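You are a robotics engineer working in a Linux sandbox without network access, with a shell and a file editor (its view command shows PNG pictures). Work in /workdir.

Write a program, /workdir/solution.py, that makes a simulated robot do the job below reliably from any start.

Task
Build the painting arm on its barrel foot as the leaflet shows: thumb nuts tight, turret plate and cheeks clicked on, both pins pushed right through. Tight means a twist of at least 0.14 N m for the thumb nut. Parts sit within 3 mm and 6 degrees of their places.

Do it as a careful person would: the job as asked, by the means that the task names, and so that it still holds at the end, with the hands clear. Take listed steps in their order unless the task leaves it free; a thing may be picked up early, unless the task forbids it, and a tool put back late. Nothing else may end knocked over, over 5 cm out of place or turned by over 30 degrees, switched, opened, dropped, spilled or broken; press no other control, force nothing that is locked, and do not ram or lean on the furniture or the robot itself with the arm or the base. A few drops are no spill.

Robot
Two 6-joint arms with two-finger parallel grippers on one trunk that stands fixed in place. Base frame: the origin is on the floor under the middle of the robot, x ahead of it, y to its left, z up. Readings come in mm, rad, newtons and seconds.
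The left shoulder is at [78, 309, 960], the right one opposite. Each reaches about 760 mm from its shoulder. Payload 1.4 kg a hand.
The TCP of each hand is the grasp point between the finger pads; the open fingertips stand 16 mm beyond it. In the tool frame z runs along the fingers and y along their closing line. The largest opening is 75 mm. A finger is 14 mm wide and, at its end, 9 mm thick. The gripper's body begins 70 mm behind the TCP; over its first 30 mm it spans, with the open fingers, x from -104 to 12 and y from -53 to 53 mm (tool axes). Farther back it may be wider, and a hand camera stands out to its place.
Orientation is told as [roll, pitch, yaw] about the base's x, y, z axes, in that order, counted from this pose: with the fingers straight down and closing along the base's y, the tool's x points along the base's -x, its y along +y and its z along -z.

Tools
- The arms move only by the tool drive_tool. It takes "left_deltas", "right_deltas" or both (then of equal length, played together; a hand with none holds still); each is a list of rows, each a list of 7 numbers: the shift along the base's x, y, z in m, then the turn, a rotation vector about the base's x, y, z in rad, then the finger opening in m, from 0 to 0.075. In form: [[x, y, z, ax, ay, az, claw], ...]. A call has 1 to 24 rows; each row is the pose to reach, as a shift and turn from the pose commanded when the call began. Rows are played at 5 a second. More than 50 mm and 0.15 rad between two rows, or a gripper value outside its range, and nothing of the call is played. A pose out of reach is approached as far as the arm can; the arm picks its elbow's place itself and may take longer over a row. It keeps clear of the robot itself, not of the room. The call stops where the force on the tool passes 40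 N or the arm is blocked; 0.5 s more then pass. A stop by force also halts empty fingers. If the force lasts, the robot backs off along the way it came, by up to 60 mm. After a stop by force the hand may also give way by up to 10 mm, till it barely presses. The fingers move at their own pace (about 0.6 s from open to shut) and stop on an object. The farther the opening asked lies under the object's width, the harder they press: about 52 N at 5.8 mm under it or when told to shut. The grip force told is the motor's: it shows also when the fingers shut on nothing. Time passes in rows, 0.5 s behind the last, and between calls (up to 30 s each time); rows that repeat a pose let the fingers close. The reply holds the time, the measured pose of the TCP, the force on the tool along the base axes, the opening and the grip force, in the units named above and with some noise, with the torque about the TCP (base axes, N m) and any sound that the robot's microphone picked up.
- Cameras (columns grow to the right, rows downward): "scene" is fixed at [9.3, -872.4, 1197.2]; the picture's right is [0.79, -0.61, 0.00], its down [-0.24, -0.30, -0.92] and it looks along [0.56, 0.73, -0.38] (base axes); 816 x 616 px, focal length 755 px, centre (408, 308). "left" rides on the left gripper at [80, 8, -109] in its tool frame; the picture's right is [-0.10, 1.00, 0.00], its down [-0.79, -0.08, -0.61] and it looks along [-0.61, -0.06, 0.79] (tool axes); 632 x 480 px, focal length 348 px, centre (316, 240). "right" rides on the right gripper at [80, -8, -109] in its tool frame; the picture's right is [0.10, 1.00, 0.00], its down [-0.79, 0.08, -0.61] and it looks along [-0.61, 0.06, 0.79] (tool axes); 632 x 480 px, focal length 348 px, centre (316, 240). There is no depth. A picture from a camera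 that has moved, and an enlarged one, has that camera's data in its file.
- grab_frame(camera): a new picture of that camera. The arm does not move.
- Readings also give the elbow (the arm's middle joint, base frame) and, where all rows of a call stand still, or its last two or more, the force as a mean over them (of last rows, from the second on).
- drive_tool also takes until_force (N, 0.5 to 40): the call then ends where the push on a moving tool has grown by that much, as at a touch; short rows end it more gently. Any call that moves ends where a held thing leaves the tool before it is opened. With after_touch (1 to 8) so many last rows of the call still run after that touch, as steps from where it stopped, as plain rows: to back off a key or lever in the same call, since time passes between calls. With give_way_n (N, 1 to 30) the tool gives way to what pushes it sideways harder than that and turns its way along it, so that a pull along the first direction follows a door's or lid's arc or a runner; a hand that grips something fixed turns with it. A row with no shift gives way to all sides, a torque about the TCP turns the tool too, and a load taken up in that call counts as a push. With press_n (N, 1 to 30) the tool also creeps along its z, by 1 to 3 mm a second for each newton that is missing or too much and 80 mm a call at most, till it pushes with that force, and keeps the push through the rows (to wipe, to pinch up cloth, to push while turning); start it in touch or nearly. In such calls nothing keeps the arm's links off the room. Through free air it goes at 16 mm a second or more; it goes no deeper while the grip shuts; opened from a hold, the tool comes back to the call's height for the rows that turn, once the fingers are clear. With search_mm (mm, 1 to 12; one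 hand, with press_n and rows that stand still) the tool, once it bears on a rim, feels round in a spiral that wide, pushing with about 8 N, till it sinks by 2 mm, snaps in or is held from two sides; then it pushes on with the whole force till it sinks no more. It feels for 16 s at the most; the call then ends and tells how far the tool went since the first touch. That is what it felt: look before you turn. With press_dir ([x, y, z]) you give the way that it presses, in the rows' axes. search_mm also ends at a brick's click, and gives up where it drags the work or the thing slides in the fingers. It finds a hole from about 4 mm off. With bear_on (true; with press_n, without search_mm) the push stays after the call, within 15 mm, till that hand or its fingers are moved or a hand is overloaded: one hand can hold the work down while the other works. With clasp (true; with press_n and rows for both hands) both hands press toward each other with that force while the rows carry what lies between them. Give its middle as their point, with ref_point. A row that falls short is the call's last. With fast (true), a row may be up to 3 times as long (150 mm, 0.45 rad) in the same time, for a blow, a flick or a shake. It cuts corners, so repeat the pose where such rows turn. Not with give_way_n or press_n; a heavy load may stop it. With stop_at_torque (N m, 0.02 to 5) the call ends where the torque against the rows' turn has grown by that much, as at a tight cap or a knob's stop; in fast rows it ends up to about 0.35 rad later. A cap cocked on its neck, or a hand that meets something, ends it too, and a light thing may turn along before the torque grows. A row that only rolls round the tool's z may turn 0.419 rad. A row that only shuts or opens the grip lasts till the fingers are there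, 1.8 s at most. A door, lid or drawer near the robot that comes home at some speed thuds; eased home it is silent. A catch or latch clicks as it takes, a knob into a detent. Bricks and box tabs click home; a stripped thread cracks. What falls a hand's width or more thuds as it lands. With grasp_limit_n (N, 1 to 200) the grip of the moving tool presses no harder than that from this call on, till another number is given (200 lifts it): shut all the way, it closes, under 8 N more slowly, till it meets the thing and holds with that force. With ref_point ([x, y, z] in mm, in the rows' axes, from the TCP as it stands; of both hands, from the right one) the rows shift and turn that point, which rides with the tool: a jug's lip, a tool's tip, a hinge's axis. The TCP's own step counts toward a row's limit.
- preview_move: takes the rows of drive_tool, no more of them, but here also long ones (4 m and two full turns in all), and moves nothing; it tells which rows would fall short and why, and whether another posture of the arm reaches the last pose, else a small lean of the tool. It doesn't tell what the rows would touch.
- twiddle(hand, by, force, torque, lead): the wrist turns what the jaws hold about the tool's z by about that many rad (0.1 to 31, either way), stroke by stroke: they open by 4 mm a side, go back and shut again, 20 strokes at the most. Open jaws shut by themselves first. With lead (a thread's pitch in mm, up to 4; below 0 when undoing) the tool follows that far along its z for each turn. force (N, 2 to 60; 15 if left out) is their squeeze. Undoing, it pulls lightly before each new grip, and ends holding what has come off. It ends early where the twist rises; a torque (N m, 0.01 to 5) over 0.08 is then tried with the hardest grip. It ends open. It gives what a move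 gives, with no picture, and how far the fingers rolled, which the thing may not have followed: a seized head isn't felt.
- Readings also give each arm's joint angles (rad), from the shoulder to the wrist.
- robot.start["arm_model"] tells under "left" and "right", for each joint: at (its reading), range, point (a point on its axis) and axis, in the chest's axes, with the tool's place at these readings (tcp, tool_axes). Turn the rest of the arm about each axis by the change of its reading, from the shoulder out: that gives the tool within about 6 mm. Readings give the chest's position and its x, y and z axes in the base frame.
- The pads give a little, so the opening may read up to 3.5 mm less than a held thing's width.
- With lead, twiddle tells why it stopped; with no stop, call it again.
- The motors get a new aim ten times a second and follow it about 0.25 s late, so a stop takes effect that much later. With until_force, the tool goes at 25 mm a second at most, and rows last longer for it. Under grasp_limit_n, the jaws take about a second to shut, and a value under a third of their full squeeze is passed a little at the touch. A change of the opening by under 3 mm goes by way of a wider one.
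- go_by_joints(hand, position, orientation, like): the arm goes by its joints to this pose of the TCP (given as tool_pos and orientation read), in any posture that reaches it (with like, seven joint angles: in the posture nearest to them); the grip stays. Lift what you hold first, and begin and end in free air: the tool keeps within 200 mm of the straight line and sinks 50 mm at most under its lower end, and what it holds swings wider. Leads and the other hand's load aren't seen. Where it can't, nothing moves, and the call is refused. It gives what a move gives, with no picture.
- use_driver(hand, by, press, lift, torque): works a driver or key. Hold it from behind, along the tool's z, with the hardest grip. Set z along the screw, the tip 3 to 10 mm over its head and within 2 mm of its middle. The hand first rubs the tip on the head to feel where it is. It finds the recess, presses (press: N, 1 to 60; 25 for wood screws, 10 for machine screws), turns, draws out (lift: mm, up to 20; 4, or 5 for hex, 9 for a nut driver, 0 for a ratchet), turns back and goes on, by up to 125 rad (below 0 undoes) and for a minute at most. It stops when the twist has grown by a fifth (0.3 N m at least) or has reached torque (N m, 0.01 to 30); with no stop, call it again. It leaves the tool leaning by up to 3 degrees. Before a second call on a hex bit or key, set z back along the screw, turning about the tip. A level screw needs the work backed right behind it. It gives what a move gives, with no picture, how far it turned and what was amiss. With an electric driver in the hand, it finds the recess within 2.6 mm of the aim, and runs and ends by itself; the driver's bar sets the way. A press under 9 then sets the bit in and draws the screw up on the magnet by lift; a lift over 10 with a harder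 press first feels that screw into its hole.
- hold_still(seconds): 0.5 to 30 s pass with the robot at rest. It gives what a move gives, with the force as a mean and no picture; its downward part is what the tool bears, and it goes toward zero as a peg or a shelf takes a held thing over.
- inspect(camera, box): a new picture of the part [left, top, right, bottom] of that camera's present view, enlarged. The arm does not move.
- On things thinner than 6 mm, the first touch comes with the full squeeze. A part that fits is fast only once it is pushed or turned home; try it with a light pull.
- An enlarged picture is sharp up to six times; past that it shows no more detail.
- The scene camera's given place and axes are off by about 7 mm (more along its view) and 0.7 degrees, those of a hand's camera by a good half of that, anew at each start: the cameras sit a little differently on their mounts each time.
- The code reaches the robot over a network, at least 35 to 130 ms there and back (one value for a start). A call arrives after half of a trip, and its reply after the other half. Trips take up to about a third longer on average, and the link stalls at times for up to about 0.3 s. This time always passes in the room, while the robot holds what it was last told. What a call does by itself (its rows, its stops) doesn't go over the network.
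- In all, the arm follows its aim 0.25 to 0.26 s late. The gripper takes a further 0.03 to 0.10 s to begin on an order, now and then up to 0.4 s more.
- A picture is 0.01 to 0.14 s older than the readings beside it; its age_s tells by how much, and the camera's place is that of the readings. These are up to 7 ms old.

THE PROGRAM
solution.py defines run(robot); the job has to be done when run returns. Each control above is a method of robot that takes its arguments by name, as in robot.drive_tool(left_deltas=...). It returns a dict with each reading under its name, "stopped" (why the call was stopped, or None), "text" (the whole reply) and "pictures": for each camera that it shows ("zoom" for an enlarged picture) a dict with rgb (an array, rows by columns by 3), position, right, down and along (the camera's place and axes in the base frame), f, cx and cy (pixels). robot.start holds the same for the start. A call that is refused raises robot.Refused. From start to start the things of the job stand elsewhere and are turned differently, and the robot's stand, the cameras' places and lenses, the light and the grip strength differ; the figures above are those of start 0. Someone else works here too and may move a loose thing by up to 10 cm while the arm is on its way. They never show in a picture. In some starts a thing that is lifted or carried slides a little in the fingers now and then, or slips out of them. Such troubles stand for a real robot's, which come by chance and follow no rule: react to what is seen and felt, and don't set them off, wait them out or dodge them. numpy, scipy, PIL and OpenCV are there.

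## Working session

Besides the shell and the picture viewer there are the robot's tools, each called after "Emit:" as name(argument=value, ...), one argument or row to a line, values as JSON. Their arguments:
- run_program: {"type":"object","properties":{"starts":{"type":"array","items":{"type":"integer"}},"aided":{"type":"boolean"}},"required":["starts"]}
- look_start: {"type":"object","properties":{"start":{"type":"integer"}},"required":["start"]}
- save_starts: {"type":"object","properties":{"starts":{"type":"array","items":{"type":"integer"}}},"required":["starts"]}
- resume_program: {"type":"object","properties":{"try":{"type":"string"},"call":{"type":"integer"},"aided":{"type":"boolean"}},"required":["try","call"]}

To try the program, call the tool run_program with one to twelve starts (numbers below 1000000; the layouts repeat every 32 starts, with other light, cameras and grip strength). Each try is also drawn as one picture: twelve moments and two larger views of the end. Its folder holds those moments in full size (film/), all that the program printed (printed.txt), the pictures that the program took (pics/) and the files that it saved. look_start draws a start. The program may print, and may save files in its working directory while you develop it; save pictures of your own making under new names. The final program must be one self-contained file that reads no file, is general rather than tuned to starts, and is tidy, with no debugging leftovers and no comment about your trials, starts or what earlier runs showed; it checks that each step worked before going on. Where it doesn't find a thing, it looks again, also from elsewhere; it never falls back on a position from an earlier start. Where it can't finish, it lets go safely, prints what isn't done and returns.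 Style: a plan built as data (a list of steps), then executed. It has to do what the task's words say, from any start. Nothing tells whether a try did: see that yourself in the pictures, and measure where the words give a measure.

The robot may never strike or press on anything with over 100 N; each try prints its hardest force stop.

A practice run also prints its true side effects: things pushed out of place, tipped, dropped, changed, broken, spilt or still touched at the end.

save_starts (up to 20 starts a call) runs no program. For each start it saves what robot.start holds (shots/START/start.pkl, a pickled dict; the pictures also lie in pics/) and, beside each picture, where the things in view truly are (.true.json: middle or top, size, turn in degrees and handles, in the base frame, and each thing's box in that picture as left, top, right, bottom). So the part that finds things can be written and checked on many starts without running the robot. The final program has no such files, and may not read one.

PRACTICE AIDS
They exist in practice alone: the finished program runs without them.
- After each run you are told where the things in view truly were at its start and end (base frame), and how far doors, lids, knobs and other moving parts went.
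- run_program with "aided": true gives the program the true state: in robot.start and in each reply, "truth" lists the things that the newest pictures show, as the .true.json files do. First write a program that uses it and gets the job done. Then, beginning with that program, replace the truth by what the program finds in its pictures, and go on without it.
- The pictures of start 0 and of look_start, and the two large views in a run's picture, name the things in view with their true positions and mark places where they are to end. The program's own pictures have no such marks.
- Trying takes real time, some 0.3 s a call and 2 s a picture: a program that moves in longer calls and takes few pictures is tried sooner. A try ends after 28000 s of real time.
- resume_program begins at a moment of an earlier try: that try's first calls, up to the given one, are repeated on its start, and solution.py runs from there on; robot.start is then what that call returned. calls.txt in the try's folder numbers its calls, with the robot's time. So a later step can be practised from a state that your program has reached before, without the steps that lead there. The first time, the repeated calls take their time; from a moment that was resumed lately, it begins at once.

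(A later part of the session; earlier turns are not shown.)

```bash
cd /workdir; wc -l src/*.py dev/*.py; cat solution.py; cat dev/mode.json; cat src/00_geom.py src/10_shapes.py src/20_kit.py
```

```text
   104 src/00_geom.py
   147 src/10_shapes.py
   175 src/20_kit.py
   194 src/25_arm.py
   223 src/30_vision.py
   130 src/35_locate.py
   104 src/40_room.py
   183 src/45_find.py
   116 src/50_grasp.py
    43 src/55_plan.py
   226 src/60_bench.py
   137 src/70_build.py
    72 dev/cad.py
    19 dev/cam.py
    36 dev/err.py
    60 dev/fitcad.py
    52 dev/fitfinger.py
    35 dev/g1.py
    65 dev/g2.py
    19 dev/g3.py
    84 dev/harness.py
    25 dev/hb.py
    31 dev/kin.py
    30 dev/lib.py
    13 dev/loc0.py
    19 dev/loc1.py
    24 dev/loc2.py
    23 dev/mock.py
    19 dev/ortho.py
     9 dev/ov.py
    12 dev/s_finger.py
    23 dev/s_stair.py
     1 dev/s_survey.py
    11 dev/sheet.py
    15 dev/show.py
    11 dev/t1.py
    12 dev/t_aim.py
    15 dev/t_aim2.py
    12 dev/t_col.py
     8 dev/t_droop.py
    17 dev/t_find.py
    20 dev/t_kal.py
     8 dev/t_mat.py
    16 dev/t_plan.py
     7 dev/truth.py
  2605 total
import sys
sys.path.insert(0,'/workdir/dev')
from harness import *
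def run(robot):
    b,mode=begin(robot)
    try:
        if mode.get('script'): exec(open('/workdir/dev/'+mode['script']).read(),{**globals(),'b':b,'mode':mode})
        else:
            lib.UPTO=mode.get("upto")
            b.build()
    except Exception: log(traceback.format_exc());print(traceback.format_exc()[-200:])
    log('END cpu',time.process_time())
{"script":"s_finger.py"}
import functools
import itertools
from dataclasses import dataclass, field

import cv2
import numpy as np
from scipy import ndimage
from scipy.linalg import block_diag
from scipy.spatial import ConvexHull, cKDTree
from scipy.spatial.transform import Rotation

# ---------------------------------------------------------------- poses (mm, rad)

EX, EY, EZ = np.eye(3)
DEG = np.pi / 180
norm = np.linalg.norm


def vec(*values):
    return np.array(values, float)


def unit(v):
    return np.asarray(v, float) / np.maximum(norm(v, axis=-1, keepdims=True), 1e-9)


def rot(v):
    return cv2.Rodrigues(np.asarray(v, float))[0]


def rotvec(R):
    return Rotation.from_matrix(R).as_rotvec()


def rx(a):
    c, s = np.cos(a), np.sin(a)
    return np.array([[1, 0, 0], [0, c, -s], [0, s, c]])


def ry(a):
    c, s = np.cos(a), np.sin(a)
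    return np.array([[c, 0, s], [0, 1, 0], [-s, 0, c]])


def rz(a):
    c, s = np.cos(a), np.sin(a)
    return np.array([[c, -s, 0], [s, c, 0], [0, 0, 1]])


def pose(p=(0, 0, 0), R=None):
    T = np.eye(4)
    T[:3, 3] = p
    if R is not None:
        T[:3, :3] = R
    return T


def inv(T):
    return pose(-T[:3, :3].T @ T[:3, 3], T[:3, :3].T)


def put(T, points):
    return np.asarray(points, float) @ T[:3, :3].T + T[:3, 3]


def shifted(T, shift):
    T = T.copy()
    T[..., :3, 3] += shift
    return T


def backed(T, distance):
    """Tool poses drawn back along their fingers."""
    return shifted(T, -distance * T[..., :3, 2])


def nudged(T, step, pivot=None):
    """T turned by step[3:] about the pivot (its own origin if none), then shifted by step[:3]."""
    pivot = T[:3, 3] if pivot is None else pivot
    R = rot(step[3:])
    return pose(pivot + R @ (T[:3, 3] - pivot) + step[:3], R @ T[:3, :3])


def gap(A, B):
    """The shift and turn that lead from pose A to pose B."""
    return np.r_[B[:3, 3] - A[:3, 3], rotvec(B[:3, :3] @ A[:3, :3].T)]


def angle(a, b):
    return np.arccos(np.clip(unit(a) @ unit(b), -1, 1))


def aligning(a, b):
    """The least turn that brings direction a onto direction b."""
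    return rot(unit(np.cross(a, b)) * angle(a, b))


def spread(shift, turn, R=None):
    """Covariance of a pose from its deviations in mm and degrees, along the axes R."""
    C = np.diag(np.r_[np.broadcast_to(shift, 3), np.broadcast_to(turn, 3) * DEG] ** 2)
    A = np.kron(np.eye(2), np.eye(3) if R is None else R)
    return A @ C @ A.T


# ---------------------------------------------------------------- shapes

def rect(u0, u1, v0, v1):
    return [(u0, v0), (u1, v0), (u1, v1), (u0, v1)]


def circle(u, v, r, n=24, phase=0.0):
    a = phase + np.arange(n) * 2 * np.pi / n
    r = r * 2 / (1 + np.cos(np.pi / n)) if n > 16 else r
    return np.c_[u + r * np.cos(a), v + r * np.sin(a)]


def layer(outline, at, axis=2):
    """A flat outline set across the given axis."""
    return np.insert(np.asarray(outline, float), axis, at, axis=1)


def prism(outline, lo, hi, axis=2):
    return np.r_[layer(outline, lo, axis), layer(outline, hi, axis)]


def box(x0, x1, y0, y1, z0, z1):
    return prism(rect(x0, x1, y0, y1), z0, z1)


def turned(u, v, profile, axis=2, n=24):
    """A round body from (radius, height) pairs."""
    return np.vstack([layer(circle(u, v, r, n), at, axis) for r, at in profile])


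def mark(outline, at, axis=2, side=1, weight=1.0):
    """A line on a flat face: the rim of a hole or a label."""
    return layer(outline, at, axis), side * np.eye(3)[axis], weight


class Solid:
    """A convex body."""

    def __init__(self, points):
        hull = ConvexHull(points)
        self.corners = points[hull.vertices]
        planes = hull.equations[np.unique(hull.equations.round(4) + 0.0, axis=0, return_index=True)[1]]
        self.normals, self.offsets = planes[:, :3], planes[:, 3]
        self.centre = (points.min(0) + points.max(0)) / 2
        self.radius = norm(points - self.centre, axis=1).max()
        self.edges = []
        for i, neighbours in enumerate(hull.neighbors):
            for k, j in enumerate(neighbours):
                n1, n2 = hull.equations[i, :3], hull.equations[j, :3]
                if i < j and n1 @ n2 < 0.99995:
                    self.edges.append((*points[np.delete(hull.simplices[i], k)], n1, n2))

    def distance(self, points):
        """How far the points lie outside, at least (negative inside)."""
        return (points @ self.normals.T + self.offsets).max(-1)

    def hides(self, eye, points, swell):
        """Which of the lines of sight from the eye to the points pass through it."""
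        rays = points - eye
        along = np.clip(rays @ (self.centre - eye) / (rays * rays).sum(1), 0, 1)
        hidden = norm(eye + along[:, None] * rays - self.centre, axis=1) < self.radius + max(swell, 0)
        if hidden.any():
            rate = rays[hidden] @ self.normals.T
            rate[np.abs(rate) < 1e-9] = 1e-9
            t = -(self.normals @ eye + self.offsets - swell) / rate
            enter = np.where(rate < 0, t, 0).max(1).clip(0)
            hidden[hidden] = enter < np.minimum(np.where(rate > 0, t, 1).min(1), 1)
        return hidden


class Shape:
    """Convex bodies and the lines on them, sampled as points along the edges that a camera may see."""

    def __init__(self, bodies, marks=(), step=1.0):
        self.solids = [Solid(np.asarray(b, float)) for b in bodies]
        self.corners = np.vstack([s.corners for s in self.solids])
        self.centre = (self.corners.min(0) + self.corners.max(0)) / 2
        self.radius = norm(self.corners - self.centre, axis=1).max()
        lines = [(*e, k, 1.0) for k, s in enumerate(self.solids) for e in s.edges]
        lines += [(a, b, n, n, -1, w) for loop, n, w in marks for a, b in zip(loop, np.roll(loop, 1, 0))]
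        a, b, n1, n2, owner, weight = (np.array(column) for column in zip(*lines))
        count = np.maximum(np.round(norm(b - a, axis=1) / step), 1).astype(int)
        line = np.repeat(np.arange(len(a)), count)
        share = np.concatenate([(np.arange(n) + 0.5) / n for n in count])
        points = a[line] + share[:, None] * (b - a)[line]
        keep = ~self.seams(points, n1[line], n2[line], owner[line])
        line = line[keep]
        self.points, self.tangents, self.weights = points[keep], unit(b - a)[line], weight[line]
        self.n1, self.n2 = n1[line], n2[line]
        self.smooth = ((n1 * n2).sum(1) > 0.9)[line] & (owner[line] >= 0)
        self.hull = self.corners[ConvexHull(self.corners).vertices]

    def seams(self, points, n1, n2, owner):
        """Which edge points are buried in, or flush with, another of the bodies."""
        def inside(direction):
            found = np.zeros(len(points), bool)
            for k, solid in enumerate(self.solids):
                found |= (solid.distance(points + 0.2 * direction) < 0) & (owner != k)
            return found

        cos = (n1 * n2).sum(1, keepdims=True)
        t1, t2 = unit(cos * n1 - n2), unit(cos * n2 - n1)
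        buried = inside(t1 + 0.4 * n1) & inside(t2 + 0.4 * n2)
        flush = [inside(-t - 0.4 * n) & ~inside(-t + 0.4 * n) for t, n in ((t1, n1), (t2, n2))]
        return (buried | flush[0] | flush[1]) & (owner >= 0)

    def distance(self, points):
        return np.min([solid.distance(points) for solid in self.solids], 0)

    @functools.cache
    def cover(self, step):
        """Points all over its surface, about a step apart."""
        clouds = [self.points]
        for solid in self.solids:
            lows, highs = solid.corners.min(0), solid.corners.max(0)
            ticks = [np.linspace(a, b, int((b - a) / step) + 2) for a, b in zip(lows, highs)]
            lattice = np.stack(np.meshgrid(*ticks), -1).reshape(-1, 3)
            heights = lattice @ solid.normals.T + solid.offsets
            clouds.append(lattice - heights.max(1, keepdims=True) * solid.normals[heights.argmax(1)])
        points = np.vstack(clouds)
        points = points[np.abs(self.distance(points)) < 0.3]
        return np.r_[self.hull, points[np.unique(np.round(points / step), axis=0, return_index=True)[1]]]


def placed(bodies, swell=-0.06):
    """The convex pieces of (shape, pose) bodies, as obstacles to sight: (solid, pose into its frame, swell)."""
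    return [(solid, back, swell) for shape, T in bodies for back in [inv(T)] for solid in shape.solids]


def before(obstacles, eye, centre, radius):
    """Those obstacles that may hide some of a ball from the eye."""
    if not obstacles:
        return []
    backs, middles, radii = (np.array(column) for column in zip(*[(b, s.centre, s.radius) for s, b, _ in obstacles]))
    middles = np.einsum("kji,kj->ki", backs[:, :3, :3], middles - backs[:, :3, 3])
    along = np.clip((middles - eye) @ (centre - eye) / norm(centre - eye) ** 2, 0, 1)
    near = norm(eye + along[:, None] * (centre - eye) - middles, axis=1) < radii + along * radius + 2
    return [o for o in itertools.compress(obstacles, near) if o[0].hides(put(o[1], eye), put(o[1], [centre]), radius)[0]]


def hidden_by(obstacles, eye, points):
    hidden = np.zeros(len(points), bool)
    for solid, back, swell in obstacles:
        hidden |= solid.hides(put(back, eye), put(back, points), swell)
    return hidden


# ---------------------------------------------------------------- the kit
# Places are in the mat's frame: its origin is on the mat under the barrel's middle, its axes lie as the
# robot's do. Each part's own frame is turned as it is in the finished arm.

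RANDOM = np.random.default_rng(0)
MAT_HEIGHT, TABLE = 752.0, -12.0


def mirrored(body, *axes):
    bodies = [np.asarray(body, float)]
    for axis in axes:
        bodies += [b * np.where(np.arange(b.shape[1]) == axis, -1, 1) for b in bodies]
    return bodies


def through(outline, lo, hi, axis=2):
    return [mark(outline, lo, axis, -1), mark(outline, hi, axis, 1)]


def turns(count, axis=EZ):
    return [pose(R=rot(axis * 2 * np.pi * k / count)) for k in range(count)]


def either_way_up(variants, height):
    return variants + [pose((0, 0, height), rx(np.pi)) @ V for V in variants]


def across(axis, width, *points):
    """Grips as (point between the pads, closing axis, width), the better ones first."""
    return [(vec(*p), axis, width, 0.1 * k) for k, p in enumerate(points)]


class Kind:
    """A sort of part: its shape, colour, grips, and the turns that leave it looking the same."""

    def __init__(self, colour, bodies, marks, grips, variants=None, step=1.0, tinted=slice(None)):
        self.colour, self.grips, self.variants = colour, grips, variants or turns(1)
        self.shape = Shape(bodies, marks, step)
        inside = RANDOM.uniform(self.shape.corners.min(0), self.shape.corners.max(0), (900, 3))
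        inside = inside[self.shape.distance(inside) < -0.5][:150]
        in_colour = np.min([solid.distance(inside) for solid in self.shape.solids[tinted]], 0) < 0
        self.tinted, self.untinted = inside[in_colour], inside[~in_colour]
        self.tinted_corners = np.vstack([solid.corners for solid in self.shape.solids[tinted]])
        self.flips = []
        for axis in (0 * EX, EX, EY, EZ):
            flip = nudged(pose(), np.r_[0, 0, 0, np.pi * axis], self.shape.centre)
            if not any(np.allclose((known @ V)[:3, :3], flip[:3, :3]) for known in self.flips for V in self.variants):
                self.flips.append(flip)
        volumes = [ConvexHull(s.corners).volume for s in self.shape.solids]
        self.middle = np.average([s.corners.mean(0) for s in self.shape.solids], 0, volumes)

    def symmetry(self, T):
        """In how many turns about the vertical it looks the same when it lies so."""
        return sum(angle(T[2, :3], T[2, :3] @ V[:3, :3]) < 0.01 for V in self.variants)

    def rests(self):
        """The ways it can lie on a level at z = 0, each with the lean that would tip it."""
        hull, rests, downs = ConvexHull(self.shape.corners), [], []
        for plane in np.unique(hull.equations.round(3) + 0.0, axis=0):
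            T = pose(R=aligning(plane[:3], -EZ) if plane[2] < 0.999 else rx(np.pi))
            corners = put(T, self.shape.corners) - put(T, self.middle)
            height = -corners[:, 2].min()
            foot = corners[corners[:, 2] < 0.3 - height, :2]
            lean = np.arctan2(-ConvexHull(foot, qhull_options="QJ").equations[:, 2].max(), height)
            if lean > 4 * DEG and not any(angle(V[:3, :3] @ plane[:3], d) < 0.14 for d in downs for V in self.variants):
                downs.append(plane[:3])
                rests.append((shifted(T, height * EZ - put(T, self.middle)), lean))
        return rests


def pin(colour, length):
    head = prism(circle(0, 0, 7.55, 8, np.pi / 8), -12, 0, 0)
    shaft = turned(0, 0, [(3, 0), (3, length - 2.4), (1.4, length)], 0)
    grips = across(EY, 14, (-7, 0, 0), (-9, 0, 0))
    return Kind(colour, [head, shaft], [], grips, turns(8, EX), 0.8, slice(1))


def forearm():
    def bar(*outline):
        return prism(outline, -3.85, 3.85, 0)

    bodies = [box(-9.85, 9.85, 16.1, 57.7, -16.7, 11.9), bar(*rect(-12.35, 12.35, -11.8, 10.1)),
              bar((12.35, 10.1), (16.1, 10.1), (16.1, -16.7), (13.4, -16.7), (12.35, -15.7)),
              bar((-12.35, 10.1), (-16.9, 10.1), (-51.9, 8.3), (-51.9, -13.1), (-16.9, -16.7), (-13.4, -16.7),
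                  (-12.35, -15.7)),
              bar((-51.9, 2.1), (-93.8, 2.1), (-93.8, -8.7), (-51.9, -13.1)),
              bar((-89.85, 2.1), (-77.95, 2.1), (-77.95, 20.5), (-79, 21.6), (-88.8, 21.6), (-89.85, 20.5))]
    marks = through(circle(0, 0, 3.25), -3.85, 3.85, 0) + through(rect(22, 52.2, -8.9, 5.3), -9.85, 9.85, 0)
    grips = (across(EX, 20, (0, 26, 3), (0, 37, 0), (0, 48, 0)) + across(EX, 8, (0, -26, 2), (0, -40, 0))
             + across(EZ, 28.6, (0, 26, -2.4), (0, 37, -2.4), (0, 48, -2.4), (3, 30, -2.4), (-3, 30, -2.4))
             + across(EZ, 22, (0, 0, -0.85)))
    return Kind("red", bodies, marks, grips, tinted=slice(1))


SERVO = Kind(
    "red",
    [box(-9.85, 9.85, -9.9, 29.9, 30.4, 39.1), box(-9.85, 9.85, -16.9, 36.9, 28, 30.4),
     box(-9.85, 9.85, -9.9, 29.9, 0, 28), turned(0, 0, [(5.5, 39.1), (5.5, 50.9)]),
     np.r_[box(-3.85, 3.85, -3.85, 3.85, 50.9, 58.2), layer(rect(-2.65, 2.65, -2.65, 2.65), 59.8)]],
    through(rect(-5.2, 24.9, 6.6, 20.9), -9.85, 9.85, 0),
    across(EX, 20, (0, 12, 35), (0, 12, 37), (0, 22, 35), (0, 0, 35), (0, 10, 24)) + across(EY, 40, (0, 10, 18)),
    tinted=slice(2))
BATTERY = Kind(
    "orange", [box(-13, 13, -8.45, 8.45, 0, 45.9), *mirrored(turned(6.4, 0, [(2.95, 45.9), (2.95, 48.3)]), 0)],
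    [mark(rect(-10, 10, 23.3, 35), s * 8.45, 1, s, 0.4) for s in (1, -1)],
    across(EX, 26, (0, 0, 36), (0, 0, 40), (0, 0, 28)) + across(EY, 17, (0, 0, 36), (0, 0, 40), (0, 0, 28)),
    turns(2), tinted=slice(1))
SPACER = Kind("white", [turned(0, 0, [(7.45, 0), (7.45, 11.9)])], through(circle(0, 0, 3.35), 0, 11.9),
              across(EY, 15, (0, 0, 6), (0, 0, 8)), either_way_up(turns(24), 11.9), 0.7)
BRIDGE = Kind(
    "white", [prism(np.vstack(mirrored([(52.95, 11.9), (45, 19.9)], 0, 1)), 0, 4.9)],
    [m for x, r in ((-42, 3.6), (0, 6.4), (42, 3.6)) for m in through(circle(x, 0, r), 0, 4.9)],
    across(EY, 40, *[(s * x, 0, z) for x in (23, 28, 34) for z in (2.5, 5) for s in (1, -1)]),
    either_way_up(turns(2), 4.9))
NUT = Kind("brass", [turned(0, 0, [(9.65, 3), (9.65, 13)]), turned(0, 0, [(7.5, 0), (7.5, 3)])],
           through(circle(0, 0, 3.35), 0, 13), across(EY, 19.5, (0, 0, 8), (0, 0, 10)), turns(24), 0.8)
RING = Kind("green", [turned(0, 0, [(21.9, 0), (21.9, 5.9)], n=32)], through(circle(0, 0, 6.05), 0, 5.9),
            across(EY, 44, (0, 0, 3), (0, 0, 4.5)), either_way_up(turns(24), 5.9))
TURRET = Kind(
    "wood",
    [prism(np.vstack(mirrored([(28.5, -9.7), (24.2, -20.15), (16.1, -28.2), (5.7, -32.5), (28.5, 22.6),
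                               (24.2, 33.05), (16.1, 41.15), (5.7, 45.5)], 0)), 0, 9.9)],
    [*through(rect(-4.05, 4.05, -4.05, 4.05), 0, 9.9), mark(rect(-8.4, 8.4, 12.1, 36.9), 9.9, weight=0.5),
     *[mark(slot, 9.9, weight=0.5) for slot in mirrored(rect(11.8, 18.4, 12.1, 36.9), 0)]],
    across(EX, 57, (0, 19, 6), (0, 21, 6), (0, 19, 9), (0, 6, 6))
    + [(vec(0, 6.5, z), rz(side * a * DEG)[:, 0], 57 + 21 * np.sin(a * DEG), a / 45)
       for a in (22.5, 45) for side in (1, -1) for z in (5, 8)])
CHEEK = Kind(
    "dark", [prism(np.vstack(mirrored([(17.95, 9.9), (17.95, 31.9), (8.9, 53.9)], 0)), -2.9, 2.9, 0),
             box(-2.9, 2.9, -12, 12, 0, 9.9)],
    through(circle(0, 41.8, 3.35), -2.9, 2.9, 0),
    across(EY, 36, (0, 0, 23), (0, 0, 27)) + across(EX, 6, (0, 0, 44), (0, 0, 48)), turns(2))
LINK = Kind(
    "dark", [box(-11.8, 11.8, -11.8, 11.8, 6, 88), box(-8, 8, -11.8, 11.8, 0, 6),
             *mirrored(prism([(4.25, 88), (11.8, 88), (11.8, 114), (5.1, 114), (4.25, 113)], -11.8, 11.8, 1), 0)],
    [m for o in (circle(0, 38.2, 3.25), circle(0, 100.2, 3.25), rect(-7.2, 7.2, 56.8, 83.3))
     for m in through(o, -11.8, 11.8, 0)],
    across(EY, 24, (0, 0, 98), (0, 0, 106), (0, 0, 78)) + across(EX, 24, (0, 0, 98), (0, 0, 106), (0, 0, 78)),
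    turns(2))
SHOULDER_PIN, ELBOW_PIN, FOREARM = pin("brass", 44), pin("white", 32), forearm()
BLOCK = Kind(
    "wood", [box(-15.95, 15.95, -26.95, 28.95, 0, 21.8)],
    [mark(rect(-12.1, 12.1, 11.6, 24.5), 21.8), *through(rect(-4.2, 4.2, -6.2, 6.2), 0, 21.8),
     *through(circle(0, -18, 4.2), 0, 21.8)],
    across(EX, 32, (0, 0, 12), (0, 0, 16), (0, -12, 13), (0, 12, 13), (0, 0, 7))
    + across(EY, 56, (0, 1, 15), (0, 1, 11), (5, 1, 13), (-5, 1, 13), (10, 1, 13), (-10, 1, 13))
    + across(EZ, 22, (0, -9, 11), (8, -9, 11), (-8, -9, 11)))
WRIST_SERVO = Kind(
    "blue", [box(-11.35, 11.35, -6, 6, 0, 22.4), box(-15.8, 15.8, -6, 6, 16, 18.2),
             turned(5.55, 0, [(5.8, 22.4), (5.8, 26.5)]), turned(5.55, 0, [(2.4, 26.5), (2.4, 29.9)])],
    [], across(EY, 12, (1, 0, 20), (1, 0, 22), (0, 0, 14)) + across(EX, 22.7, (0, 0, 9), (0, 0, 6)),
    step=0.7, tinted=slice(3))
BRUSH = Kind("pink", [turned(0, 0, [(6.45, 0), (6.45, 21.9)]), turned(0, 0, [(3.5, 0), (3.5, -60), (1, -68)])], [],
             across(EY, 13, (0, 0, 12), (0, 0, 15)), turns(24), tinted=slice(1))

BARREL = Kind(
    "dark",
    [turned(0, 0, zip((54, 57.4, 59.5, 59, 55.7), np.linspace(6, 46, 5)), n=64),
     *mirrored(turned(42, 0, [(2.95, 46), (2.95, 74.5), (2, 76.2)]), 0), box(-62, 62, -62, 62, 0, 5.9)],
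    [mark(rect(-11.55, 11.55, -11.5, 31.5), 46), mark(rect(-14.5, 14.5, -43.4, -23.8), 46)], [], step=1.5)
MAT = Shape(
    [box(-179.8, 119.8, -359.8, 319.8, TABLE, 0), *mirrored(box(46.6, 70.2, 62.3, 70.2, 0, 7.8), 0, 1),
     *mirrored(box(62.3, 70.2, 46.6, 62.3, 0, 7.8), 0, 1), box(61.6, 98.4, -338.4, -301.6, 0, 19.6),
     box(-91.4, -68.6, -321.4, -298.6, 0, 69.8), box(67.1, 92.9, -159.7, -126.1, 0, 5.6),
     box(67.1, 92.9, -254, -246, 0, 12.3), *[box(x - 9.5, x + 9.5, 261.4, 298.6, 0, 10.5) for x in (-5, 70)]],
    step=2.5)
STANDS = Shape(
    [box(-140, -132, y - 4, y + 4, 0, 8) for y in (-130, -190)]
    + [box(-98, -90, -137, -123, 0, 15), box(-110, -102, -197, -183, 0, 15), box(-65, -5, 115, 135, 0, 8),
       box(-42, -18, 193, 217, 0, 8), box(52, 88, 160, 214, 0, 8)], step=2.5)
CLOTH = Shape([np.r_[layer(rect(160, 420, 280, 580), TABLE), layer(rect(200, 380, 350, 540), 130)]], step=12)
LEAFLET = Shape([prism([(0, TABLE), (105, 250), (260, 250), (260, TABLE)], -520, 280, 1)], step=50)
```

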